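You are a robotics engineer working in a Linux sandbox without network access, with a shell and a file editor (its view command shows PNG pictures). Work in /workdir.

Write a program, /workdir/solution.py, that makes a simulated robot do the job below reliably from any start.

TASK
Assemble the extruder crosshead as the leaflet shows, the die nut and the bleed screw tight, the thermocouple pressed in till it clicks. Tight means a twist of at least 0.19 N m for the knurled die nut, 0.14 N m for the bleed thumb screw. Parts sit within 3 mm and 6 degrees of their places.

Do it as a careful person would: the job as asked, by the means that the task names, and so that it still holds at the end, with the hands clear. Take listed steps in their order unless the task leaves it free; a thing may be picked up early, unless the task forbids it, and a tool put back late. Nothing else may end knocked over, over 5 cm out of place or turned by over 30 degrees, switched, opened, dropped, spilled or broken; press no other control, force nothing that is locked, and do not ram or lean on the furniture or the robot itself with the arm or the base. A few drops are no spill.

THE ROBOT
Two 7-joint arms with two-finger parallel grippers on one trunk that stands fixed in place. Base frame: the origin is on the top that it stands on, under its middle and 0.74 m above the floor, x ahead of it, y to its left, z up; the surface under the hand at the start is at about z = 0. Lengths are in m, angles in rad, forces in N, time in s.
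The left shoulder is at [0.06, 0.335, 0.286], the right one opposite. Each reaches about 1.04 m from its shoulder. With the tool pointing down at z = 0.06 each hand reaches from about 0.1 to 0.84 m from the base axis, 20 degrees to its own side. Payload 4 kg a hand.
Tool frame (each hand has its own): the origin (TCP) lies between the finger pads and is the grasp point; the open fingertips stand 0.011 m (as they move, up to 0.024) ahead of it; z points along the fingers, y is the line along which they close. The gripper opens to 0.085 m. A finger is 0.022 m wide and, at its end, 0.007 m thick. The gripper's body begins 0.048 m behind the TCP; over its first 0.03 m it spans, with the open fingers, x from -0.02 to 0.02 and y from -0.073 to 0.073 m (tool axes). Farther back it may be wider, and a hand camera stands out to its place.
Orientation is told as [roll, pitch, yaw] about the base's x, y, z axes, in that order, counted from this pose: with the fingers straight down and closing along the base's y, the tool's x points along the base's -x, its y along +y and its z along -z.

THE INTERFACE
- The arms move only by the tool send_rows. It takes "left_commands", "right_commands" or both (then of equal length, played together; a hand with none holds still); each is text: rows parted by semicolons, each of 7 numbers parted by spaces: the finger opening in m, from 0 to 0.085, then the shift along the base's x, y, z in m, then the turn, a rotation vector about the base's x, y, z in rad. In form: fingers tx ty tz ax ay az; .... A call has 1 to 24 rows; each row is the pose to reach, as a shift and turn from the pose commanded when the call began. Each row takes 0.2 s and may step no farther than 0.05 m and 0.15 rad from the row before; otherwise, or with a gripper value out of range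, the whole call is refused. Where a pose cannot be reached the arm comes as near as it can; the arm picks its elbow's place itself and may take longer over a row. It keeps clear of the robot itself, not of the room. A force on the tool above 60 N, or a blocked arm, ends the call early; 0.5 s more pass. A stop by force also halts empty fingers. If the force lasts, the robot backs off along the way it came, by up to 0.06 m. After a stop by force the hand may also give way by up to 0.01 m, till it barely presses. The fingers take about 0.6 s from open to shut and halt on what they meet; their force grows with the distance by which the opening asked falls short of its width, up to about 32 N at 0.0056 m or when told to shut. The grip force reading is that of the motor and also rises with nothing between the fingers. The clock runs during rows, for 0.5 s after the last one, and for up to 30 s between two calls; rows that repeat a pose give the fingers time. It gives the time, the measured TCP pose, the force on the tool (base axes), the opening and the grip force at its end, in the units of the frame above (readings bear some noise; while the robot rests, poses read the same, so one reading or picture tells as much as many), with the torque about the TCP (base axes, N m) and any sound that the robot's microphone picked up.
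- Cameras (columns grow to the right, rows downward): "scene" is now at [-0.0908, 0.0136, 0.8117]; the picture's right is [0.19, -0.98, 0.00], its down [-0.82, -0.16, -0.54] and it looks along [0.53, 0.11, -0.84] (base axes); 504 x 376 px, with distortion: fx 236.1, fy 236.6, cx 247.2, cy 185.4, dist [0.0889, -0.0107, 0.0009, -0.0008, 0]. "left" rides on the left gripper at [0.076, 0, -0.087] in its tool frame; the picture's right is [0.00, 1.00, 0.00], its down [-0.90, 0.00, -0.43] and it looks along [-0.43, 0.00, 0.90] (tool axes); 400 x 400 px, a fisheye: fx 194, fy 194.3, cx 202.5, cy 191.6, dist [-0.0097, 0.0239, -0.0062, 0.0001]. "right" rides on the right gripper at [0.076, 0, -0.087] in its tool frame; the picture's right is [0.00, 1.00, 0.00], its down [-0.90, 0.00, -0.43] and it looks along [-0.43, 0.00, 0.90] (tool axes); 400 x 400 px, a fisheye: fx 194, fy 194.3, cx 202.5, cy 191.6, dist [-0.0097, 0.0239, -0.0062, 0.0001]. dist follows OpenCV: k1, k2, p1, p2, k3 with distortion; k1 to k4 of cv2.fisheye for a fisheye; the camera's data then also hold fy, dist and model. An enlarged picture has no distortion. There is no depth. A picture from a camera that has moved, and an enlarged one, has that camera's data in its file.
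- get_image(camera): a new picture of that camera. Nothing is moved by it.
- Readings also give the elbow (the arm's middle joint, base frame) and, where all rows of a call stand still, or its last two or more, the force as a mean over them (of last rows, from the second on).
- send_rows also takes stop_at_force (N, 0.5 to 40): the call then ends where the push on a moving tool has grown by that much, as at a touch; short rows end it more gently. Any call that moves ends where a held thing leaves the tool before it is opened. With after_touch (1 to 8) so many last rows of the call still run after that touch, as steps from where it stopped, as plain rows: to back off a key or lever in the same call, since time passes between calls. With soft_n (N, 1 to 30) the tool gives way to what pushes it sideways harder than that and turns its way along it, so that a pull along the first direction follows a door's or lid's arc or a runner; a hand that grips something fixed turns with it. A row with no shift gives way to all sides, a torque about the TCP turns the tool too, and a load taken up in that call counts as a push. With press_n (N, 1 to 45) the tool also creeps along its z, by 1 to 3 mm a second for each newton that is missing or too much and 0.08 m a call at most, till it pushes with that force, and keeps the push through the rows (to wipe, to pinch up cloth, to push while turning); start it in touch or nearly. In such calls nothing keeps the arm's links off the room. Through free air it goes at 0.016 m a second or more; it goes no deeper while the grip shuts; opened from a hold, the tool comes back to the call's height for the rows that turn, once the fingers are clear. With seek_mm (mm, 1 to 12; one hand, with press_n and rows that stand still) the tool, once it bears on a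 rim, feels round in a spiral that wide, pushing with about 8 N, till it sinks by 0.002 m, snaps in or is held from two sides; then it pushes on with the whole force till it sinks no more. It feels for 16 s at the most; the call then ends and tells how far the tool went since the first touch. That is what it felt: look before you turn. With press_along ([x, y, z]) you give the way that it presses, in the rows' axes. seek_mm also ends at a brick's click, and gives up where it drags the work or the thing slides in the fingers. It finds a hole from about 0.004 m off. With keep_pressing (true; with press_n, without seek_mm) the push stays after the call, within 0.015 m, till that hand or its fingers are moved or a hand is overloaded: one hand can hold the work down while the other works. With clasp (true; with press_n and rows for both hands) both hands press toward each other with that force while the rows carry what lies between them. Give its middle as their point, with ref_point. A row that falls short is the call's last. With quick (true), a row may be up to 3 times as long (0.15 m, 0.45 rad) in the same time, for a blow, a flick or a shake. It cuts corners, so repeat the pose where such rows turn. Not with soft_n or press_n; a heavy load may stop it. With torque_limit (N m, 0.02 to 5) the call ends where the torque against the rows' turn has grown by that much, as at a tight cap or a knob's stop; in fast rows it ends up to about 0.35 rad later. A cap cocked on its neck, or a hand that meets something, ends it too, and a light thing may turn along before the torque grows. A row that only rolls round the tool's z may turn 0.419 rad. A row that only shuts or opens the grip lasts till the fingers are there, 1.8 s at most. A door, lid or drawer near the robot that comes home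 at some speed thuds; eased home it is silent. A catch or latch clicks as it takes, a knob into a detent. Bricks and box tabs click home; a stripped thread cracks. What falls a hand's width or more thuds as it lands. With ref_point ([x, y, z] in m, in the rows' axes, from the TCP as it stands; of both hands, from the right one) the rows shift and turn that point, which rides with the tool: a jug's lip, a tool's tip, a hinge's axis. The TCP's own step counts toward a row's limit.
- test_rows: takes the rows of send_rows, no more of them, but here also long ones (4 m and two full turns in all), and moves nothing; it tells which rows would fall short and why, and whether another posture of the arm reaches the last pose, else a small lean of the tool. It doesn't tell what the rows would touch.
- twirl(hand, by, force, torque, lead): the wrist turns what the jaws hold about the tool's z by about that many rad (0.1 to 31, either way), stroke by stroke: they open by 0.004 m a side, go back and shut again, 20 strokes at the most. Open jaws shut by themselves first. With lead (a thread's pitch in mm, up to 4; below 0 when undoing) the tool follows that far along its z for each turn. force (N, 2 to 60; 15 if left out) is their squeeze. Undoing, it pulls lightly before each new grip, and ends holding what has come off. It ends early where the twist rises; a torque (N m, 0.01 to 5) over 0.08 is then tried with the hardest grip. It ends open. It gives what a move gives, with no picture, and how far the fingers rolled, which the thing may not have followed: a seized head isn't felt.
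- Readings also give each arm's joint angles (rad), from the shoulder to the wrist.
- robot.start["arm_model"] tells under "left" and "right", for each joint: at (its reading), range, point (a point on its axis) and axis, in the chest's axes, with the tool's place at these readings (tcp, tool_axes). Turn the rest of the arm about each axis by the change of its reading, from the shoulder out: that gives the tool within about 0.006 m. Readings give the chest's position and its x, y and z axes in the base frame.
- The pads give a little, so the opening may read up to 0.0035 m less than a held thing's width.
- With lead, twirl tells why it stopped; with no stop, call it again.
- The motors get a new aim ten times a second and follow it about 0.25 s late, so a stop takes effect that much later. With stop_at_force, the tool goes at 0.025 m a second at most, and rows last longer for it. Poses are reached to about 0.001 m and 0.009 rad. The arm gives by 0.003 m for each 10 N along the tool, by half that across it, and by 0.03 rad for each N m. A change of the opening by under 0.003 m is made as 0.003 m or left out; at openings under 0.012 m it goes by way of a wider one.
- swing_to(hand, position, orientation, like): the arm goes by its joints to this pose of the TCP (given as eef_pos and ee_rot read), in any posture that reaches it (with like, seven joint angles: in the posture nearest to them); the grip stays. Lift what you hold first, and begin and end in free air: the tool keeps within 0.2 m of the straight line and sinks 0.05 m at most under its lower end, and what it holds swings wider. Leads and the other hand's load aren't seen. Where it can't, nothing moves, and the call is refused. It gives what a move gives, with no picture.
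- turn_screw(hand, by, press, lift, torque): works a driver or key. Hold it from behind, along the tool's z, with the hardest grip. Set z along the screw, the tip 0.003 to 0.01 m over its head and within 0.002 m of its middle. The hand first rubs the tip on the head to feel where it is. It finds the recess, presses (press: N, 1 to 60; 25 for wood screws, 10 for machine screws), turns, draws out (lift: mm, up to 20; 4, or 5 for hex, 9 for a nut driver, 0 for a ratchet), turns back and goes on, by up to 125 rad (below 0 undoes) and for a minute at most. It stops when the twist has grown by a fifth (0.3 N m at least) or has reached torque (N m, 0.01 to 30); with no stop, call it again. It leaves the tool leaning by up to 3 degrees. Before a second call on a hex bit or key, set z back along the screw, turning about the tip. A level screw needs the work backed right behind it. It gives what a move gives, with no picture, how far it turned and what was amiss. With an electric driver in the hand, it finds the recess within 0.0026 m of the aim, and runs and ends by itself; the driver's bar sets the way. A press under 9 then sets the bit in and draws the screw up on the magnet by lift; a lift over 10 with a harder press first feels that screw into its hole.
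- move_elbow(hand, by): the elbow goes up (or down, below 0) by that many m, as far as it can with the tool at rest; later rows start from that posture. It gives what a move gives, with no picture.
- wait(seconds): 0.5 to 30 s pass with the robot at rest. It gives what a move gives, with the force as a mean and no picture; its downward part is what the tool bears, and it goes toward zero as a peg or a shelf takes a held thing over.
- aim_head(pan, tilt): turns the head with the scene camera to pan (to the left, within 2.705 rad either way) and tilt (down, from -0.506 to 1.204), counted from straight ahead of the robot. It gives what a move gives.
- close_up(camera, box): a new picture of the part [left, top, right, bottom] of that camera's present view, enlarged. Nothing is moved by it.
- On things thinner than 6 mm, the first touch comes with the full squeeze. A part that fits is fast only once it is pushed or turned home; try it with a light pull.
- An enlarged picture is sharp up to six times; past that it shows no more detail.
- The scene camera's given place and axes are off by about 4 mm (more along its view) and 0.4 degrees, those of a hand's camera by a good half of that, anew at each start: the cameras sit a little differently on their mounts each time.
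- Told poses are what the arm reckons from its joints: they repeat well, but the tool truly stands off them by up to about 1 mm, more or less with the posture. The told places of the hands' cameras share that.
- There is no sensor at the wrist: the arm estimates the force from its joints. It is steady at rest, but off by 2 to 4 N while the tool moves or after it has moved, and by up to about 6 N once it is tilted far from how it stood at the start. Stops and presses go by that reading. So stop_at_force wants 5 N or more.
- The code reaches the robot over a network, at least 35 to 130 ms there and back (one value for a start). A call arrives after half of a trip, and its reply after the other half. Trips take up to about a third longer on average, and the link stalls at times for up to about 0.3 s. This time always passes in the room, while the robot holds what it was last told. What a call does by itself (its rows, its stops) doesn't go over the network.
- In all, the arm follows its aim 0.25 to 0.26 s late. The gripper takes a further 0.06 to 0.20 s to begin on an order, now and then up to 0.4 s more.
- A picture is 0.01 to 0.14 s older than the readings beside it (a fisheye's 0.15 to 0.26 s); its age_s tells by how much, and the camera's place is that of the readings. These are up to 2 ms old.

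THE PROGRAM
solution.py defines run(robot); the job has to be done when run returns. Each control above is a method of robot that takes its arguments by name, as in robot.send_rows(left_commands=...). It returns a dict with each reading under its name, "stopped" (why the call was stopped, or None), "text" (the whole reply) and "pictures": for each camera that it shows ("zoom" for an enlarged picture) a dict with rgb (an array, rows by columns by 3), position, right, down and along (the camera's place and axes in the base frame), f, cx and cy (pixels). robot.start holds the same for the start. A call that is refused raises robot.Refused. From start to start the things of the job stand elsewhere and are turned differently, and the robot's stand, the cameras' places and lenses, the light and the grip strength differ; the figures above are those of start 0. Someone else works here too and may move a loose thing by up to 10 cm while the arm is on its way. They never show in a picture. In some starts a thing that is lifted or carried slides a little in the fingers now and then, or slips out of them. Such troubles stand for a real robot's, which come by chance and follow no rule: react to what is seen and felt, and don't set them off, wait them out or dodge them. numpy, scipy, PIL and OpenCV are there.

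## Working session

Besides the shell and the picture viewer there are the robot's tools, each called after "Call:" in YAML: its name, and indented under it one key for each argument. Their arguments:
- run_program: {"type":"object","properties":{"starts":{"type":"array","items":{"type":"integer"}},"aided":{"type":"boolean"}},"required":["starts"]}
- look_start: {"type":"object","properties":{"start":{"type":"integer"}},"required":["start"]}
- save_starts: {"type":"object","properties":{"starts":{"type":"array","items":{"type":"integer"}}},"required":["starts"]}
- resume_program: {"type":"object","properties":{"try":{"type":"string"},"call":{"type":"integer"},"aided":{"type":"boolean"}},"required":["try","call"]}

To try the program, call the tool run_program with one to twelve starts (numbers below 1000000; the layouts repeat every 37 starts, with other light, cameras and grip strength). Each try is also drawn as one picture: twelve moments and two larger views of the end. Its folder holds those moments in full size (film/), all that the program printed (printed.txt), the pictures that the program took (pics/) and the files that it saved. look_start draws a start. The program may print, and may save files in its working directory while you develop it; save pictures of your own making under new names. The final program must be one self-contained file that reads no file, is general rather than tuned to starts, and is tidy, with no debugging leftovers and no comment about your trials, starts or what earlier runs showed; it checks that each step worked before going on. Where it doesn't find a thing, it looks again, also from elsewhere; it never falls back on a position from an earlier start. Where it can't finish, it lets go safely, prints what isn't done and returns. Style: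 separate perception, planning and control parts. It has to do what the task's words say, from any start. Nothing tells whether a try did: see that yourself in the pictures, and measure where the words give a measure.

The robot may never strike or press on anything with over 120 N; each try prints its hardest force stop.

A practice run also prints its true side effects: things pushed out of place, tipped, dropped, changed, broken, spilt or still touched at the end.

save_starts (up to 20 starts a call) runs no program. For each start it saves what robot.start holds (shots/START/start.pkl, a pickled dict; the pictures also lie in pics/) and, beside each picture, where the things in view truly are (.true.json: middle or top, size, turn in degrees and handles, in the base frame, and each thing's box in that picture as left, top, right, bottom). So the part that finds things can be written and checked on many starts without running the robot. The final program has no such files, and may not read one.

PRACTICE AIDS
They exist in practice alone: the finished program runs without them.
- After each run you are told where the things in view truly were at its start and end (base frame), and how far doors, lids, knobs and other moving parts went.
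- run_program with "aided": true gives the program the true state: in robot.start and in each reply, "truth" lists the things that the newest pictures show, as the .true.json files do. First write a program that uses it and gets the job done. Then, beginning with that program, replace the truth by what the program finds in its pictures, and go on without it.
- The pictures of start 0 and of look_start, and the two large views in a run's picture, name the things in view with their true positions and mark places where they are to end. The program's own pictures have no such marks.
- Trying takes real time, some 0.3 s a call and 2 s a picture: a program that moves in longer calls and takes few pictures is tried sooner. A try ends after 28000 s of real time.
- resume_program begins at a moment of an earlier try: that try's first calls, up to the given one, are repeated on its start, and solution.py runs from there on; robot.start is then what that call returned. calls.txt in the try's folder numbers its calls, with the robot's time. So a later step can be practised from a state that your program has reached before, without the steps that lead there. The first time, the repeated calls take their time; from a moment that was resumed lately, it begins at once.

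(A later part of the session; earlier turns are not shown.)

```bash
cd /workdir; cat src/p0_base.py src/p1_shapes.py src/p1b_models.py
```

```text
"""Assemble the extruder crosshead as its leaflet shows.

The file has five parts: models (the shapes of the parts, the bench and the robot), perception
(finding and measuring those shapes in pictures), planning (grips, postures and clear paths),
control (guarded moves) and the job itself. Lengths are in m unless a name or note says mm.
"""
from collections import defaultdict
from contextlib import contextmanager, suppress
from dataclasses import dataclass, replace
from functools import cached_property, lru_cache
from itertools import chain, islice, product

import cv2
import numpy as np
from scipy.spatial.transform import Rotation

MM = 0.001
EX, EY, EZ = np.eye(3)
HANDS = ("left", "right")


def other(hand):
    return HANDS[hand == "left"]


class Trouble(Exception):
    """A step did not work; the message says what was seen or felt."""


class Refusal(Trouble):
    """The robot refused a call."""


# ======================================================================================
# Geometry
# ======================================================================================

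def dot(a, b):
    return np.einsum("...i,...i", a, b)


def unit(v):
    v = np.asarray(v, float)
    return v / np.maximum(np.sqrt(dot(v, v)), 1e-12)[..., None]


def turn(axis, angle):
    """Rotation matrix about a unit axis, or a stack of them for an array of angles."""
    x, y, z = axis
    cross = np.array([[0, -z, y], [z, 0, -x], [-y, x, 0]])
    angle = np.asarray(angle, float)[..., None, None]
    return np.eye(3) + np.sin(angle) * cross + (1 - np.cos(angle)) * (cross @ cross)


def frame(origin=(0, 0, 0), axes=np.eye(3)):
    """A pose as a 4 by 4 matrix, or a stack of them."""
    pose = np.zeros((*np.broadcast_shapes(np.shape(origin)[:-1], np.shape(axes)[:-2]), 4, 4))
    pose[..., :3, :3], pose[..., :3, 3], pose[..., 3, 3] = axes, origin, 1
    return pose


def inverse(pose):
    return frame(-pose[:3, 3] @ pose[:3, :3], pose[:3, :3].T)


def placed(pose, points):
    """Points given in a frame, expressed in that frame's parent."""
    if pose.ndim > 2:
        return points @ pose[..., :3, :3].swapaxes(-1, -2) + pose[..., None, :3, 3]
    return np.asarray(points) @ pose[:3, :3].T + pose[:3, 3]


def local(pose, points):
    """Points given in a frame's parent, expressed in that frame."""
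    return (np.asarray(points) - pose[:3, 3]) @ pose[:3, :3]


def shifted(pose, shift):
    return frame(pose[..., :3, 3] + shift, pose[..., :3, :3])


def turned(pose, rotation, about):
    return frame(about + rotation @ (pose[:3, 3] - about), rotation @ pose[:3, :3])


def nudged(pose, twist):
    """The pose moved by a small shift and rotation vector, both in its own axes."""
    return pose @ frame(twist[:3], Rotation.from_rotvec(twist[3:]).as_matrix())


def axes_along(z):
    """Some right-handed axes with the given z."""
    z = unit(z)
    x = unit(np.cross(EY if abs(z[1]) < 0.9 else EX, z))
    return np.c_[x, np.cross(z, x), z]


def angle_between(a, b):
    return float(np.arccos(np.clip(unit(a) @ unit(b), -1, 1)))


def rotation_between(start, end):
    return Rotation.from_matrix(end[:3, :3] @ start[:3, :3].T).as_rotvec()


def alike(a, b, distance, angle):
    """Whether two poses lie within a distance and an angle of each other."""
    return np.linalg.norm(a[:3, 3] - b[:3, 3]) < distance and np.linalg.norm(rotation_between(a, b)) < angle


def level_distance(a, b):
    return float(np.hypot(a[0] - b[0], a[1] - b[1]))


# ======================================================================================
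# Models: solids
# ======================================================================================

MATERIALS = ("steel", "gunmetal", "black", "hole", "ceramic", "brass", "red", "yellow", "copper",
             "blue", "cream", "paper", "wall")


class Block:
    """A box, given by its x, y and z ranges in mm."""

    def __init__(self, x, y, z, material="black", pose=np.eye(4)):
        ranges = np.array([x, y, z], float) * MM
        self.pose = pose @ frame(ranges.mean(1))
        self.half = np.abs(ranges[:, 1] - ranges[:, 0]) / 2
        self.radius = np.linalg.norm(self.half)
        self.material = MATERIALS.index(material)

    def distance(self, points):
        x, y, z = (np.abs(points) - self.half).T
        outside = np.sqrt(np.maximum(x, 0) ** 2 + np.maximum(y, 0) ** 2 + np.maximum(z, 0) ** 2)
        return outside + np.minimum(np.maximum(np.maximum(x, y), z), 0)

    def hit(self, origins, rays):
        """Range, normal and material where each ray first meets the solid (range inf if it misses)."""
        step = 1 / np.where(np.abs(rays) < 1e-12, 1e-12, rays)
        enter = -origins * step - self.half * np.abs(step)
        near, far = enter.max(1), (enter + 2 * self.half * np.abs(step)).min(1)
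        normals = -np.sign(rays) * (enter == near[:, None])
        ranges = np.where((near <= far) & (far > 0), np.maximum(near, 0), np.inf)
        return ranges, normals, np.full(len(rays), self.material)

    def edges(self, eye, spacing):
        """Points on the edges and the edges' directions there."""
        points, directions = [], []
        for along in range(3):
            count = int(2 * self.half[along] / spacing)
            run = (np.arange(count) + 0.5) * 2 / max(count, 1) - 1
            for corner in ((-1, -1), (-1, 1), (1, -1), (1, 1)):
                points.append(np.roll(np.c_[run, np.tile(corner, (count, 1))], along, 1) * self.half)
                directions.append(np.tile(np.eye(3)[along], (count, 1)))
        return np.vstack(points), np.vstack(directions)

    def skin(self, spacing):
        """Points spread over the surface."""
        steps = [np.linspace(-1, 1, int(np.ceil(2 * h / spacing)) + 1) for h in self.half]
        grid = np.stack(np.meshgrid(*steps), -1).reshape(-1, 3)
        return grid[np.abs(grid).max(1) == 1] * self.half


class Lathed:
    """A solid of revolution about z. Its outline is a list of (r, z) in mm, running outward along
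    the underside, up and back in; a material's name in the list holds for the faces after it."""

    def __init__(self, outline, pose=np.eye(4)):
        corners, materials, material = [], [], "black"
        for item in outline:
            if isinstance(item, str):
                material = item
            else:
                corners.append(item)
                materials.append(MATERIALS.index(material))
        corners = np.array(corners, float) * MM
        middle = (corners[:, 1].min() + corners[:, 1].max()) / 2
        self.pose = pose @ frame((0, 0, middle))
        self.corners = corners - (0, middle)
        self.materials = np.array(materials[1:])
        self.runs = np.diff(self.corners, axis=0)
        self.normals = unit(self.runs)[:, ::-1] * (1, -1)
        self.offsets = (self.normals * self.corners[:-1]).sum(1)
        self.radius, self.half = np.linalg.norm(self.corners, axis=1).max(), self.corners.max(0)[[0, 0, 1]]

    def distance(self, points):
        r, z = np.hypot(points[:, 0], points[:, 1]), points[:, 2]
        (r0, z0), (dr, dz) = self.corners[:-1].T[..., None], self.runs.T[..., None]
        share = np.clip(((r - r0) * dr + (z - z0) * dz) / (dr * dr + dz * dz), 0, 1)
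        gap = np.sqrt(((r - r0 - share * dr) ** 2 + (z - z0 - share * dz) ** 2).min(0))
        crossed = ((z0 > z) != (z0 + dz > z)) & (r < r0 + (z - z0) * dr / np.where(dz == 0, 1, dz))
        return np.where(crossed.sum(0) % 2, -gap, gap)

    def hit(self, origins, rays):
        (a, b), (r0, z0), (dr, dz) = self.normals.T, self.corners[:-1].T, self.runs.T
        (ox, oy, oz), (dx, dy, dh) = origins.T[..., None], rays.T[..., None]
        height = self.offsets - b * oz
        qa = a * a * (dx * dx + dy * dy) - (b * dh) ** 2
        qb = a * a * (ox * dx + oy * dy) + b * dh * height
        qc = a * a * (ox * ox + oy * oy) - height ** 2
        root = np.sqrt(np.maximum(qb * qb - qa * qc, 0))
        t = (np.stack([root, -root]) - qb) / np.where(np.abs(qa) < 1e-12, 1e-12, qa)
        r, z = np.hypot(ox + t * dx, oy + t * dy), oz + t * dh
        share = ((r - r0) * dr + (z - z0) * dz) / (dr * dr + dz * dz)
        on_face = (t > 0) & (share >= 0) & (share <= 1) & (np.abs(a * r + b * z - self.offsets) < 1e-6)
        t = np.where(on_face, t, np.inf).min(0)
        face, ranges = t.argmin(1), t.min(1)
        outward = unit((origins + np.minimum(ranges, 10)[:, None] * rays)[:, :2])
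        return ranges, np.c_[outward * a[face, None], b[face]], self.materials[face]

    def edges(self, eye, spacing):
        """Points on the rims and on the outline as seen from the eye, and their directions."""
        points, directions = [], []
        for r, z in np.unique(self.corners[self.corners[:, 0] > 0], axis=0):
            angles = np.linspace(0, 2 * np.pi, max(12, int(2 * np.pi * r / spacing)), endpoint=False)
            points.append(np.c_[r * np.cos(angles), r * np.sin(angles), np.full(len(angles), z)])
            directions.append(np.c_[-np.sin(angles), np.cos(angles), 0 * angles])
        aside, bearing = np.hypot(eye[0], eye[1]), np.arctan2(eye[1], eye[0])
        for start, run, (a, b), offset in zip(self.corners, self.runs, self.normals, self.offsets):
            count = int(np.linalg.norm(run) / spacing)
            if count and a * aside > abs(offset - b * eye[2]):
                r, z = (start + (np.arange(count)[:, None] + 0.5) / count * run).T
                for angle in bearing + np.arccos((offset - b * eye[2]) / (a * aside)) * np.array([-1, 1]):
                    side = np.array([np.cos(angle), np.sin(angle), 0])
                    points.append(r[:, None] * side + z[:, None] * EZ)
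                    directions.append(np.tile(unit(run[0] * side + run[1] * EZ), (count, 1)))
        return np.vstack(points), np.vstack(directions)

    def skin(self, spacing):
        rings = [start + share * run for start, run in zip(self.corners, self.runs)
                 for share in np.linspace(0, 1, int(np.ceil(np.linalg.norm(run) / spacing)), endpoint=False)]
        return np.array([(r * np.cos(angle), r * np.sin(angle), z) for r, z in rings
                         for angle in np.linspace(0, 2 * np.pi, max(6, int(7 * r / spacing)), endpoint=False)])


def rod(radius, bottom, top, material="black", at=(0, 0, 0), axes=np.eye(3)):
    """A plain cylinder, in mm."""
    outline = [material, (0, bottom), (radius, bottom), (radius, top), (0, top)]
    return Lathed(outline, frame(np.array(at) * MM, axes))


def spot(radius, at, material="hole", axes=np.eye(3)):
    """A round mark on a face, such as the mouth of a hole, in mm."""
    return Lathed([material, (radius, 0.02), (0, 0.02)], frame(np.array(at) * MM, axes))


class Shape:
    """A rigid union of solids. Nothing can be made out against one that is printed all over."""

    def __init__(self, *solids, printed=False):
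        self.solids, self.printed = solids, printed
        middles = np.array([solid.pose[:3, 3] for solid in solids])
        self.middle = (middles.min(0) + middles.max(0)) / 2
        self.radius = max(np.linalg.norm(m - self.middle) + solid.radius for m, solid in zip(middles, solids))

    def hit(self, origins, rays):
        origins = np.broadcast_to(origins, rays.shape)
        ranges, normals, materials = np.full(len(rays), np.inf), np.zeros_like(rays), np.full(len(rays), -1)
        for solid in self.solids:
            toward = solid.pose[:3, 3] - origins
            near = np.flatnonzero(dot(toward, toward) - dot(toward, rays) ** 2 < solid.radius ** 2)
            if len(near):
                t, normal, material = solid.hit(local(solid.pose, origins[near]), rays[near] @ solid.pose[:3, :3])
                first = t < ranges[near]
                near = near[first]
                ranges[near], materials[near] = t[first], material[first]
                normals[near] = normal[first] @ solid.pose[:3, :3].T
        return ranges, normals, materials

    def edges(self, eye, spacing):
        found = [(solid.pose, *solid.edges(local(solid.pose, eye), spacing)) for solid in self.solids]
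        return (np.vstack([placed(pose, points) for pose, points, _ in found]),
                np.vstack([directions @ pose[:3, :3].T for pose, _, directions in found]))

    @lru_cache(maxsize=None)
    def skin(self, spacing):
        return np.vstack([placed(solid.pose, solid.skin(spacing)) for solid in self.solids])


@dataclass(eq=False)
class Body:
    """A shape somewhere in the base frame."""
    shape: Shape
    pose: np.ndarray
    floor = 0.0     # the height of the surface on or in which it stands

    @property
    def middle(self):
        return placed(self.pose, self.shape.middle)

    def moved(self, pose):
        return replace(self, pose=pose)

    def skin(self, spacing):
        return placed(self.pose, self.shape.skin(spacing))

    def hit(self, eye, rays):
        """Range, normal and material where each ray from the eye meets the body."""
        ranges, normals, materials = self.shape.hit(local(self.pose, eye), rays @ self.pose[:3, :3])
        return ranges, normals @ self.pose[:3, :3].T, materials

    def hides(self, points, eye):
        """Whether the body stands between each point and the eye."""
        points, eye = local(self.pose, points), local(self.pose, eye)
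        rays = unit(eye - points)
        return self.shape.hit(points + 0.4 * MM * rays, rays)[0] < np.linalg.norm(eye - points, axis=1) - 0.02


class Obstacles:
    """Bodies, each grown by a margin, set up for asking how far many points are from all of them."""

    def __init__(self, bodies, margins=0.0):
        self.solids = [(solid, body.pose @ solid.pose, margin)
                       for body, margin in zip(bodies, np.broadcast_to(margins, len(bodies)))
                       for solid in body.shape.solids if solid.half.min() > 0.1 * MM]
        self.middles = np.array([pose[:3, 3] for _, pose, _ in self.solids])
        self.halves = np.array([np.abs(pose[:3, :3]) @ solid.half + margin for solid, pose, margin in self.solids])

    def distance(self, points, within):
        """Signed distances, capped at `within`."""
        flat = points.reshape(-1, 3)
        columns, gaps = np.ascontiguousarray(flat.T), np.full(len(flat), float(within))
        lows, highs = self.middles - self.halves - within, self.middles + self.halves + within
        around = (lows < columns.max(1, initial=-np.inf)) & (highs > columns.min(1, initial=np.inf))
        for k in np.flatnonzero(around.all(1)):
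            near = np.flatnonzero((columns[2] < highs[k, 2]) & (columns[1] > lows[k, 1]) & (columns[1] < highs[k, 1])
                                  & (columns[2] > lows[k, 2]) & (columns[0] > lows[k, 0]) & (columns[0] < highs[k, 0]))
            if len(near):
                solid, pose, margin = self.solids[k]
                gaps[near] = np.minimum(gaps[near], solid.distance(local(pose, flat[near])) - margin)
        return gaps.reshape(points.shape[:-1])

# ======================================================================================
# Models: the parts and the bench (sizes in mm)
# ======================================================================================

ALONG_X = turn(EY, np.pi / 2)
HEATER_HOLES = [(x, y) for x in (-35, 35) for y in (-35, 35)]

# The crosshead's frame lies on the bench under its bore: x toward the bleed block, y to the wall.
CROSSHEAD = Shape(
    Block((-135, 112), (-58, 58), (0, 8.3), "blue"),
    Block((-48, 48), (-48, 48), (8.3, 66), "steel"),
    Block((-128, -48), (-27, 27), (8.3, 62), "steel"),
    Block((48, 100), (-18, 18), (8.3, 56), "steel"),
    rod(29.5, -140, -128, "steel", (0, 0, 40.3), ALONG_X),
    Lathed(["steel", (0, 66), (21.25, 66), (21.25, 81), (20.2, 82), (16.3, 82), (15.4, 80.5), "hole", (0, 80.5)]),
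    *(rod(5.5, 8.3, 14.5, "steel", (x, y, 0)) for x in (-120, 97) for y in (-45, 45)),
    *(spot(6.35, (x, y, 66)) for x, y in HEATER_HOLES),
    spot(3.1, (-68, 0, 62)),
    spot(4.2, (82, 0, 56)),
    Block((-108.35, -99.65), (-20.3, 20.3), (62, 62.02), "hole"))

RACK_HOLES = [*((x, -24, 6.35) for x in (-72, -24, 24, 72)), (72, 24, 4.2), (24, 24, 6.2), (-24, 24, 3.1)]
RACK = Shape(
    Block((-96, 96), (-52, 52), (0, 24), "cream"),
    *(spot(radius, (x, y, 24)) for x, y, radius in RACK_HOLES),
    Block((-76.35, -67.65), (3.7, 44.3), (24, 24.02), "hole"))
RACK_PLACE = frame((-0.285, -0.006, 0))

# The heights at which a loose part may rest: that of its underside, and that of the surface round it.
LOW_LEVELS = ((0, 0), (8.3, 8.3), (24, 24), (6, 24))
HIGH_LEVELS = ((56, 56), (62, 62), (66, 66))

MAT = Block((-655, 645), (-350, 500), (-30, 0))
WALL = Shape(Block((-1500, 1500), (490, 600), (0, 540), "wall"),
             *(Block((side * 640, side * 730), (370, 520), (0, 900), "wall") for side in (-1, 1)))

LEAFLET = Shape(
    Block((-210.5, 210.5), (0, 1.5), (0, 305), "paper", frame((0, -0.096, 0), turn(EX, -0.52))),
    Block((-210.5, 210.5), (-94, 96), (0, 2), "paper"), printed=True)
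# Until the leaflet is found, the arms keep out of the whole space before the wall where it may stand.
LEAFLET_ZONE = Shape(Block((-380, 380), (110, 490), (0, 270), "paper"), printed=True)


@dataclass(eq=False)
class Kind:
    """A kind of part. Its frame is at the middle of its underside, z up as it is fitted."""
    name: str
    shape: Shape
    count: int
    tilts: tuple        # tilts of its axis, in degrees, at which it can rest on the bench
    widths: tuple       # (width along y, lowest z, highest z) of each stretch that the pads can grip
    depths: tuple = ()  # the same along x, for a part that is not round

    @property
    def round(self):
        return not self.depths

    @cached_property
    def height(self):
        return self.shape.skin(2 * MM)[:, 2].max()

    @cached_property
    def foot(self):
        """The radius of its lower end."""
        points = self.shape.skin(2 * MM)
        return np.linalg.norm(points[points[:, 2] < 10 * MM, :2], axis=1).max()

    @lru_cache(maxsize=None)
    def rests(self):
        """Its poses at rest on the bench, with its middle over the origin."""
        turns = [turn(EY, np.radians(tilt)) for tilt in self.tilts]
        if not self.round:
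            turns.append(turn(EY, np.pi / 2) @ turn(EZ, np.pi / 2))
        return [frame((*(-R[:2, 2] * self.height / 2), -(self.shape.skin(2 * MM) @ R[2]).min()), R) for R in turns]

    def steady_rests(self):
        """The rests in which it is safe to set it down: on a broad end or on its side."""
        def steady(rest):
            points = placed(rest, self.shape.skin(2 * MM))
            return np.linalg.norm(points[points[:, 2] < 0.3 * MM, :2], axis=1).max() > 4 * MM
        return [rest for rest in self.rests() if steady(rest)]


HEATER = Kind("cartridge heater", Shape(Lathed([
    "steel", (0, 0), (5.1, 0), (6.1, 1), (6.1, 41), "ceramic", (8.4, 41), (8.4, 59.5), (7.9, 60), (2.9, 60),
    "brass", (2.9, 65.6), (2.5, 66), (0, 66)])),
    4, (0, 87), ((12, 1, 41), (16.7, 41, 60)))
SLIDE = Kind("screen slide", Shape(
    Block((-4, 4), (-20, 20), (0, 47), "steel"), Block((-5.3, 5.3), (-18.3, 18.3), (47, 63), "red"),
    Block((-7, 7), (-18.3, 18.3), (48.5, 61.3), "red"), Block((-5.3, 5.3), (-20, 20), (48.5, 61.3), "red"),
    spot(15, (4, 0, 19), "brass", ALONG_X), spot(15, (-4, 0, 19), "brass", ALONG_X.T)),
    1, (0, 86, 180), ((40, 0, 63),), ((8, 0, 47), (14.1, 47, 63)))
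THERMOCOUPLE = Kind("thermocouple", Shape(Lathed([
    "steel", (0, 0), (2, 0), (2.8, 1), (2.8, 16), (7, 16), (7.8, 17), (7.8, 31), (7, 32),
    "yellow", (7, 51), (6, 52), (0, 52)])),
    1, (0, 93, 180), ((15.6, 16, 32), (14.1, 32, 52)))
SCREW = Kind("bleed screw", Shape(Lathed([
    "brass", (0, 0), (3, 0), (3.9, 1), (3.9, 13), (7, 13), (7, 18), (12.6, 18), (12.6, 30.4), (12, 31), (0, 31)])),
    1, (0, 65, 90, 180), ((7.8, 1, 13), (14, 13, 18), (25.8, 18, 31)))
CARTRIDGE = Kind("flow cartridge", Shape(Lathed([
    "steel", (0, 0), (14, 0), (15, 1), (15, 12), "black", (15, 14), "steel", (15, 26.2), "black", (15, 35),
    "steel", (15, 67), (13.9, 68), (7.2, 68), (6.2, 67), "hole", (0, 67)])),
    1, (0, 90, 180), ((30, 0, 68),))
TIP = Kind("guide tip", Shape(Lathed([
    "brass", (0, 0), (4.9, 0), (5.9, 1), (5.9, 19), (7.9, 19), (7.9, 28), (2, 40.3), (0, 40.3)])),
    1, (0, 88), ((11.8, 1, 19), (15.8, 19, 28)))
CUP = Kind("die cup", Shape(Lathed([
    "black", (10, 12), (15.3, 12), (15.3, 1), (16.3, 0), (19, 0), (19, 33.2), (18.2, 34), (12, 34), (11.3, 33.2),
    (11.3, 28), (10, 28), (10, 12)])),
    1, (0, 90, 180), ((38.1, 0, 34),))
DIE = Kind("extrusion die", Shape(Lathed([
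    "steel", (2.4, 6), (6, 0), (11, 0), (11, 6), (8, 6), (8, 17), (7, 18), (2.4, 18), "hole", (2.4, 6)])),
    1, (0, 103, 180), ((21.8, 0, 6), (16, 6, 17)))
RING = Kind("thrust ring", Shape(Lathed([
    "copper", (8.4, 0.8), (9.2, 0), (17.2, 0), (18, 0.8), (18, 8.2), (17.2, 9), (9.2, 9), (8.4, 8.2), (8.4, 0.8)])),
    1, (0, 90), ((36, 0, 9),))
NUT = Kind("die nut", Shape(Lathed([
    "hole", (11.9, 57), (22, 57), (22, 0), "gunmetal", (26, 0), (27, 1), (27, 62.2), (26, 63), (11.9, 63),
    (11.9, 57)])),
    1, (0, 90, 180), ((53.9, 0, 63),))
KINDS = (HEATER, SLIDE, THERMOCOUPLE, SCREW, CARTRIDGE, TIP, CUP, DIE, RING, NUT)


@dataclass(eq=False)
class Part(Body):
    kind: Kind
    floor: float = 0.0
    grain: float = np.inf   # the pixel size of the picture in which it was found
    quality: float = 0.0    # how well it matched there

    @property
    def axis(self):
        return self.pose[:3, 2]

    @property
    def lowest(self):
        return self.skin(2 * MM)[:, 2].min()


@dataclass(eq=False)
class Seat:
    """Where a part belongs on the crosshead (mm)."""
    kind: Kind
    place: tuple        # of the part's underside, when it is home
    mouth: float        # how far above that it first meets its hole's rim
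    clear: float        # how far above that it is clear of all that it goes over
    thread: float = 0   # how far above that it rests on its thread
    lead: float = 0     # of that thread
    twist: float = 0    # N m to which it is screwed tight
    push: float = 0     # N with which it is pressed till it clicks

    def part(self, crosshead):
        """The part at home."""
        return Part(self.kind.shape, crosshead.pose @ frame(np.array(self.place) * MM), self.kind)


# The steps, in the leaflet's order.
SEATS = (*(Seat(HEATER, (x, y, 26), 40, 40) for x, y in HEATER_HOLES),
         Seat(SLIDE, (-104, 0, 22), 40, 40),
         Seat(THERMOCOUPLE, (-68, 0, 44), 18, 18, push=20),
         Seat(SCREW, (82, 0, 43), 13, 13, thread=8, lead=1.35, twist=0.2),
         Seat(CARTRIDGE, (0, 0, 26), 56, 56),
         Seat(TIP, (0, 0, 74.5), 19.5, 19.5),
         Seat(CUP, (0, 0, 82), 12, 34),
         Seat(DIE, (0, 0, 110), 6, 6),
         Seat(RING, (0, 0, 116), 12, 12),
         Seat(NUT, (0, 0, 69), 13, 59, thread=8, lead=2, twist=0.27))
```

```bash
cd /workdir; cat src/p1c_robot.py src/p2_view.py
```

```text
# ======================================================================================
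# Models: the robot (sizes in mm)
# ======================================================================================

FINGERS_DOWN = np.diag([-1.0, 1.0, -1.0])
HAND_CAMERA = frame((0.076, 0, -0.087), np.c_[EY, (-0.902, 0, -0.432), (-0.432, 0, 0.902)])
PAD_LENGTH, PAD_WIDTH, WIDEST = 37.5 * MM, 22 * MM, 85 * MM

TRUNK = Body(Shape(
    rod(50, 0, 42),
    Block((-45, 40), (-34, 34), (42, 90)),
    Block((-45, 72), (-33, 33), (88, 104)),
    Block((-30, 16), (-22, 22), (0, 640), pose=frame((0, 0, 0.1), turn(EY, -0.19)))), np.eye(4))


def tip_reach(width):
    """How far the fingertips stand ahead of the TCP at an opening."""
    return np.sqrt((57 * MM) ** 2 - (width / 2 - 5.2 * MM) ** 2) - 32.7 * MM


@lru_cache(maxsize=None)
def hand_shape(opening_mm):
    """The gripper with its camera, in the tool frame."""
    half, tip = opening_mm / 2, tip_reach(opening_mm * MM) / MM
    link = np.array([0, 54 - half - 16, -80 - tip + 44])
    lean = frame(np.array([0, half + 16, tip - 44]) * MM, turn(EX, np.arctan2(-link[1], link[2])))
    fingers = [solid for side in (frame(), frame(axes=turn(EZ, np.pi))) for solid in (
        Block((-11, 11), (half, half + 6.5), (tip - 37.5, tip), pose=side),
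        Block((-11, 11), (half + 6.5, half + 14), (tip - 44, tip - 6), pose=side),
        Block((-18, 18), (-14, 14), (-2, np.linalg.norm(link) + 12), pose=side @ lean))]
    return Shape(*fingers, Block((-20, 20), (-42, 42), (-100, -48)), rod(38, -200, -100),
                 Block((-56, -30), (-17, 17), (-122, -84)), Block((36, 100), (-14, 14), (-120, -90)),
                 Block((0, 80), (-45, 45), (-175, -133)))


@lru_cache(maxsize=None)
def hand_points(opening_mm):
    """Points on the gripper's surface, closest together on the fingers."""
    return np.vstack([placed(solid.pose, solid.skin(8 * MM if k in (0, 1, 3, 4) else 19 * MM))
                      for k, solid in enumerate(hand_shape(opening_mm).solids)])


@lru_cache(maxsize=None)
def hand_corners(shut_mm, open_mm):
    """The foremost corners of the pads as they grip, and of the open gripper's pieces."""
    blocks = [*hand_shape(shut_mm).solids[0:4:3], *hand_shape(open_mm).solids]
    return np.vstack([placed(block.pose, block.half * np.array([(x, y, -1 if block.pose[2, 2] < 0 else 1)
                                                                for x in (-1, 1) for y in (-1, 1)]))
                      for block in blocks if isinstance(block, Block)])


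class Arm:
    """The kinematics of one arm, and its links as chains of balls."""
    # Each ball: the two points of the chain that it lies between, how far along, and its radius.
    BALLS = ([(1, 3, share, 0.058) for share in (0.15, 0.3, 0.45, 0.6, 0.75, 0.88)] + [(3, 5, 0, 0.072)]
             + [(3, 5, share, 0.05) for share in (0.2, 0.4, 0.6, 0.8)] + [(5, 7, 0, 0.06), (5, 7, 0.17, 0.05),
                                                                           (5, 7, 0.33, 0.042)])
    RADII = np.array([ball[3] for ball in BALLS])
    SWIVELS = np.radians([0, -20, 20, -40, 40, -60, 60, -80, 80])

    def __init__(self, model, chest):
        self.low, self.high = np.array(model["range"]).T
        points = np.array([*model["point"], model["tcp"]]) + chest
        axes, tool = np.array(model["axis"]), np.array(model["tool_axes"]).T
        for j in range(6, -1, -1):
            back = turn(unit(axes[j]), -model["at"][j])
            points[j + 1:] = points[j] + (points[j + 1:] - points[j]) @ back.T
            axes[j + 1:], tool = axes[j + 1:] @ back.T, back @ tool
        self.points, self.axes, self.tool = points, np.round(axes), tool
        self.shoulder = np.array([*points[0, :2], points[1, 2]])
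        self.upper, self.fore, self.hand = np.diff(points[[1, 3, 5, 7], 2])
        self.column = Body(Shape(rod(48, 0, 160), rod(64, 160, 345)), frame(self.shoulder * (1, 1, 0)))

    def forward(self, joints):
        """For each posture: the joints' places followed by the TCP's, the tool's axes, the joints' axes."""
        joints = np.atleast_2d(joints)
        rotation = np.tile(np.eye(3), (len(joints), 1, 1))
        places, axes = np.tile(self.points, (len(joints), 1, 1)), np.empty((len(joints), 7, 3))
        for j in range(7):
            axes[:, j] = rotation @ self.axes[j]
            rotation = rotation @ turn(self.axes[j], joints[:, j])
            places[:, j + 1] = places[:, j] + rotation @ (self.points[j + 1] - self.points[j])
        return places, rotation @ self.tool, axes

    def tool_pose(self, joints):
        places, rotation, _ = self.forward(joints)
        return frame(places[0, 7], rotation[0])

    def balls(self, places):
        return np.stack([places[:, a] + share * (places[:, b] - places[:, a]) for a, b, share, _ in self.BALLS], 1)

    def bodies(self, joints, opening):
        """The whole arm as an obstacle."""
        places, rotation, _ = self.forward(joints)
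        ends = (self.shoulder, places[0, 3], places[0, 5], places[0, 5] + 0.12 * rotation[0, :, 2])
        links = [rod(radius, -50, np.linalg.norm(b - a) / MM + over, at=a / MM, axes=axes_along(b - a))
                 for a, b, radius, over in zip(ends, ends[1:], (60, 56, 48), (55, 45, 0))]
        return [self.column, Body(Shape(*links), np.eye(4)),
                Body(hand_shape(round(opening / MM)), frame(places[0, 7], rotation[0]))]

    def follow(self, joints, poses, steps=5):
        """The postures that the given ones slide into to reach the poses, and whether each got there."""
        joints = np.array(np.atleast_2d(joints), float)
        for _ in range(steps):
            places, rotation, axes = self.forward(joints)
            error = np.c_[poses[..., :3, 3] - places[:, 7],
                          Rotation.from_matrix(poses[..., :3, :3] @ rotation.transpose(0, 2, 1)).as_rotvec()]
            slopes = np.concatenate([np.cross(axes, places[:, 7:] - places[:, :7]), axes], 2)
            damped = slopes.transpose(0, 2, 1) @ slopes + 1e-5 * np.eye(6)
            step = (slopes @ np.linalg.solve(damped, error[..., None]))[..., 0]
            joints += step / np.maximum(1, np.abs(step).max(1) / 0.4)[:, None]
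        return joints, (np.linalg.norm(error, axis=1) < 0.002) & self.comfortable(joints)

    def strides(self, start, end):
        """A swing cut into pieces along each of which the tool keeps near the straight line."""
        path = self.forward(np.linspace(start, end, 9))[0][:, 7]
        astray = np.linalg.norm(path - np.linspace(path[0], path[-1], 9), axis=1).max()
        if astray < 0.15 and path[:, 2].min() > path[[0, -1], 2].min() - 0.03:
            return [end]
        return self.strides(start, (start + end) / 2) + self.strides((start + end) / 2, end)

    def comfortable(self, joints):
        """Whether each posture keeps off the joints' limits and off a straight elbow."""
        return ((joints > self.low + 0.09) & (joints < self.high - 0.09)).all(-1) & (joints[..., 3] > 0.3)

    def postures(self, poses):
        """Postures that nearly reach a stack of poses, with the elbow swivelled out of its highest
        place by various angles. Returns each one's pose number, joints and swivel."""
        number, swivel = (grid.ravel() for grid in np.meshgrid(np.arange(len(poses)), self.SWIVELS))
        span = poses[number, :3, 3] - self.hand * poses[number, :3, 2] - self.shoulder
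        cosine = ((span * span).sum(1) - self.upper ** 2 - self.fore ** 2) / (2 * self.upper * self.fore)
        bend, span = np.arccos(np.clip(cosine, -1, 1)), unit(span)
        up = unit(EZ - span * span[:, 2:])
        out = np.cos(swivel)[:, None] * up + np.sin(swivel)[:, None] * np.cross(span, up)
        lift = np.arctan2(self.fore * np.sin(bend), self.upper + self.fore * cosine)[:, None]
        z, y = np.cos(lift) * span + np.sin(lift) * out, np.cross(out, span)
        upper = np.stack([np.cross(y, z), y, z], 2)
        wrist = (upper @ turn(EY, bend)).transpose(0, 2, 1) @ poses[number, :3, :3] @ self.tool.T

        def euler(m, s):
            return np.c_[np.arctan2(s * m[:, 1, 2], s * m[:, 0, 2]), s * np.arccos(np.clip(m[:, 2, 2], -1, 1)),
                         np.arctan2(s * m[:, 2, 1], -s * m[:, 2, 0])]

        joints = np.vstack([np.c_[euler(upper, s), bend, euler(wrist, t)]
                            for s in (1, -1) for t in (1, -1)]) * self.axes.sum(1)
        keep = self.comfortable(joints)
        return np.tile(number, 4)[keep], joints[keep], np.tile(swivel, 4)[keep]

# ======================================================================================
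# Perception: pictures and edge fitting
# ======================================================================================

def tint(rgb):
    """Brightness, redness and blueness, as logarithms, so that a change of light only shifts them."""
    r, g, b = np.moveaxis(np.log(rgb + 10), -1, 0)
    return np.stack([(r + g + b) / 3, r - g, b - g], -1)


class View:
    """One picture, with its camera's lens and place (`mount` corrects the told place) and the
    robot's bodies as they stood."""

    def __init__(self, picture, mount=np.eye(4), robot=()):
        self.rgb, self.robot = np.asarray(picture["rgb"]), robot
        self.told = frame(picture["position"], np.c_[picture["right"], picture["down"], picture["along"]])
        self.told[:3, :3] = Rotation.from_matrix(self.told[:3, :3]).as_matrix()
        self.focal = np.array([picture["f"], picture.get("fy", picture["f"])])
        self.centre = np.array([picture["cx"], picture["cy"]])
        self.model, self.dist = picture.get("model"), picture.get("dist")
        self.size = np.array(self.rgb.shape[1::-1])
        self.smooth = cv2.GaussianBlur(self.rgb.astype(np.float32), (0, 0), 0.8)
        self.pose = self.told @ mount

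    @cached_property
    def mat(self):
        """The tint of the green bench mat in this picture, which stands for its light."""
        tints = tint(self.smooth[::4, ::4]).reshape(-1, 3)
        green = tints[(tints[:, 1] < -0.04) & (tints[:, 2] < -0.06) & (tints[:, 1:].sum(1) < -0.17)]
        return np.median(green, axis=0) if len(green) > 100 else np.array([4.6, -0.15, -0.19])

    @property
    def eye(self):
        return self.pose[:3, 3]

    def project(self, points, pose=None):
        """Pixels of base-frame points; those outside the lens's field land far off the picture."""
        seen = local(self.pose if pose is None else pose, points)
        aside = np.maximum(np.hypot(seen[..., 0], seen[..., 1]), 1e-12)
        angle = np.arctan2(aside, seen[..., 2])
        if self.model == "fisheye":
            out = angle * np.polyval([*self.dist[::-1], 1], angle ** 2)
        else:
            out = np.tan(np.minimum(angle, 1.3))
            if self.model == "radial":
                out = out * (1 + self.dist[0] * out ** 2 + self.dist[1] * out ** 4)
        out = np.where(angle < (1.08 if self.model else 1.3), out, 10)
        return seen[..., :2] * (out / aside)[..., None] * self.focal + self.centre

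    def shows(self, pixels, border=2):
        return ((pixels >= border) & (pixels <= self.size - 1 - border)).all(-1)

    def pixel_size(self, point):
        return np.linalg.norm(point - self.eye) / self.focal[0]

    def rays(self, step):
        """A grid of sight lines over an enlarged picture, so many pixels apart."""
        pixels = np.stack(np.meshgrid(*(np.arange(2, size - 2, step) for size in self.size)), -1)
        return unit(np.dstack([(pixels - self.centre) / self.focal, np.ones(pixels.shape[:2])]) @ self.pose[:3, :3].T)


def sample(image, pixels):
    """Values of an image at a two-dimensional array of pixel places."""
    return cv2.remap(image, pixels.astype(np.float32), None, cv2.INTER_LINEAR, borderMode=cv2.BORDER_REPLICATE)


class Outline:
    """The edges of a body that one view can see, and the picture's contrast across them."""

    def __init__(self, view, body, screens, reach):
        grain = view.pixel_size(body.pose[:3, 3])
        points, directions = body.shape.edges(local(body.pose, view.eye), max(4 * grain, 0.8 * MM))
        self.reach = max(2.5, reach / grain)
        world = placed(body.pose, points)
        keep = np.flatnonzero(view.shows(view.project(world), 4))
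        for screen in (body, *view.robot, *screens):
            keep = keep[~screen.hides(world[keep], view.eye)]
        self.view, self.body, self.points, self.grain = view, body, points[keep], grain
        self.pixels = view.project(world[keep])
        along = unit(view.project(placed(body.pose, self.points + 1e-4 * directions[keep])) - self.pixels)
        self.normals = along[:, ::-1] * (1, -1)
        self.steps = np.arange(-np.ceil(self.reach) - 2, np.ceil(self.reach) + 2.1, 0.5)
        self.contrast = np.zeros((len(keep), len(self.steps)))
        if len(keep):
            across = self.pixels[:, None] + self.steps[:, None] * self.normals[:, None]
            colours = np.sqrt(sum(sample(view.smooth, across + k * along[:, None]) for k in (-1.5, 0, 1.5)) / 3 + 8)
            self.contrast[:, 1:-1] = np.linalg.norm(colours[:, 2:] - colours[:, :-2], axis=2)

    def matches(self):
        """For each point, the offset in pixels to the likeliest edge, and a weight for it."""
        before, here, after = self.contrast[:, :-2], self.contrast[:, 1:-1], self.contrast[:, 2:]
        steps, rows = self.steps[1:-1], np.arange(len(here))
        peak = (here >= before) & (here > after) & (np.abs(steps) <= self.reach)
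        strength = peak * here ** 2 / (here ** 2 + 0.35 ** 2)
        best = (strength * np.exp(-(steps / self.reach) ** 2)).argmax(1)
        a, b, c = before[rows, best], here[rows, best], after[rows, best]
        return steps[best] + 0.25 * (c - a) / np.maximum(2 * b - a - c, 1e-6), strength[rows, best]

    def agreement(self, poses, blur):
        """For each of many nearby poses of the body, how well its edges lie on those of the picture."""
        if not len(self.points):
            return np.zeros(len(poses))
        colours = np.sqrt(self.view.smooth + 8)
        gx, gy = (cv2.Sobel(colours, cv2.CV_32F, dx, 1 - dx) / 8 for dx in (1, 0))
        slopes = np.dstack([dot(gx, gx), 2 * dot(gx, gy), dot(gy, gy)])
        slopes = cv2.GaussianBlur(slopes / (slopes[..., :1] + slopes[..., 2:] + 0.3 ** 2), (0, 0), blur / self.grain)
        few = slice(None, None, len(self.points) // 300 + 1)
        nx, ny = self.normals[few].T
        found = sample(slopes, self.view.project(placed(poses, self.points[few])))
        return dot(found, np.c_[nx * nx, nx * ny, ny * ny]).mean(1)

    def found(self):
        """Whether each point lies on an edge of the picture."""
        offsets, weights = self.matches()
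        return (np.abs(offsets) < max(1.3, 0.3 * MM / self.grain)) & (weights > 0.2)


def fit_edges(arrange, spread, screens=(), reaches=(2, 1.5, 1, 0.5, 0.3), start=0.0):
    """Least-squares fit of models to the edges in pictures, within `reaches` (mm) that narrow.

    `arrange(x)` gives a list of (view, camera pose, body) for the unknowns x, which are expected
    within `spread` of zero. Returns x and the share of the edges that were found."""
    spread = np.asarray(spread, float)
    x = np.zeros(len(spread)) + start

    def outlines(reach):
        for view, pose, _ in arrange(x):
            view.pose = pose
        return [Outline(view, body, screens, reach) for view, _, body in arrange(x)]

    def across(lines, x):
        return np.concatenate([((view.project(placed(body.pose, line.points), pose) - line.pixels)
                                * line.normals).sum(1) for line, (view, pose, body) in zip(lines, arrange(x))])

    for reach in reaches:
        lines = outlines(reach * MM)
        offsets, weights = map(np.concatenate, zip(*(line.matches() for line in lines)))
        scale = np.concatenate([np.full(len(line.points), max(0.5, line.reach / 4)) for line in lines])
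        slopes = np.stack([across(lines, x + 0.01 * step) for step in np.diag(spread)], 1) / 0.01
        change = np.zeros(len(x))
        for _ in range(6):
            trust = 0.1 * weights / (scale ** 2 + (offsets - slopes @ change) ** 2) / (
                1 + ((offsets - slopes @ change) / (3 * scale)) ** 2)
            weighed = slopes.T * trust
            change = np.linalg.solve(weighed @ slopes + np.eye(len(x)), weighed @ offsets - x / spread)
        x = x + change * spread
    found = np.concatenate([line.found() for line in outlines(0)])
    return x, found.sum() / max(len(found), 12)


def fit_body(view, body, screens, spread, reaches=(2, 1.5, 1, 0.5, 0.3), about=None):
    """A body moved onto its edges in one view, and the share of them that was found. The spread is
    that of its shift along and turn about the axes of `about`: by default upright at its middle."""
    about = frame(body.middle) if about is None else about

    def arrange(x):
        return [(view, view.pose, body.moved(nudged(about, x) @ inverse(about) @ body.pose))]

    x, support = fit_edges(arrange, spread, screens, reaches)
    return arrange(x)[0][2], support
```

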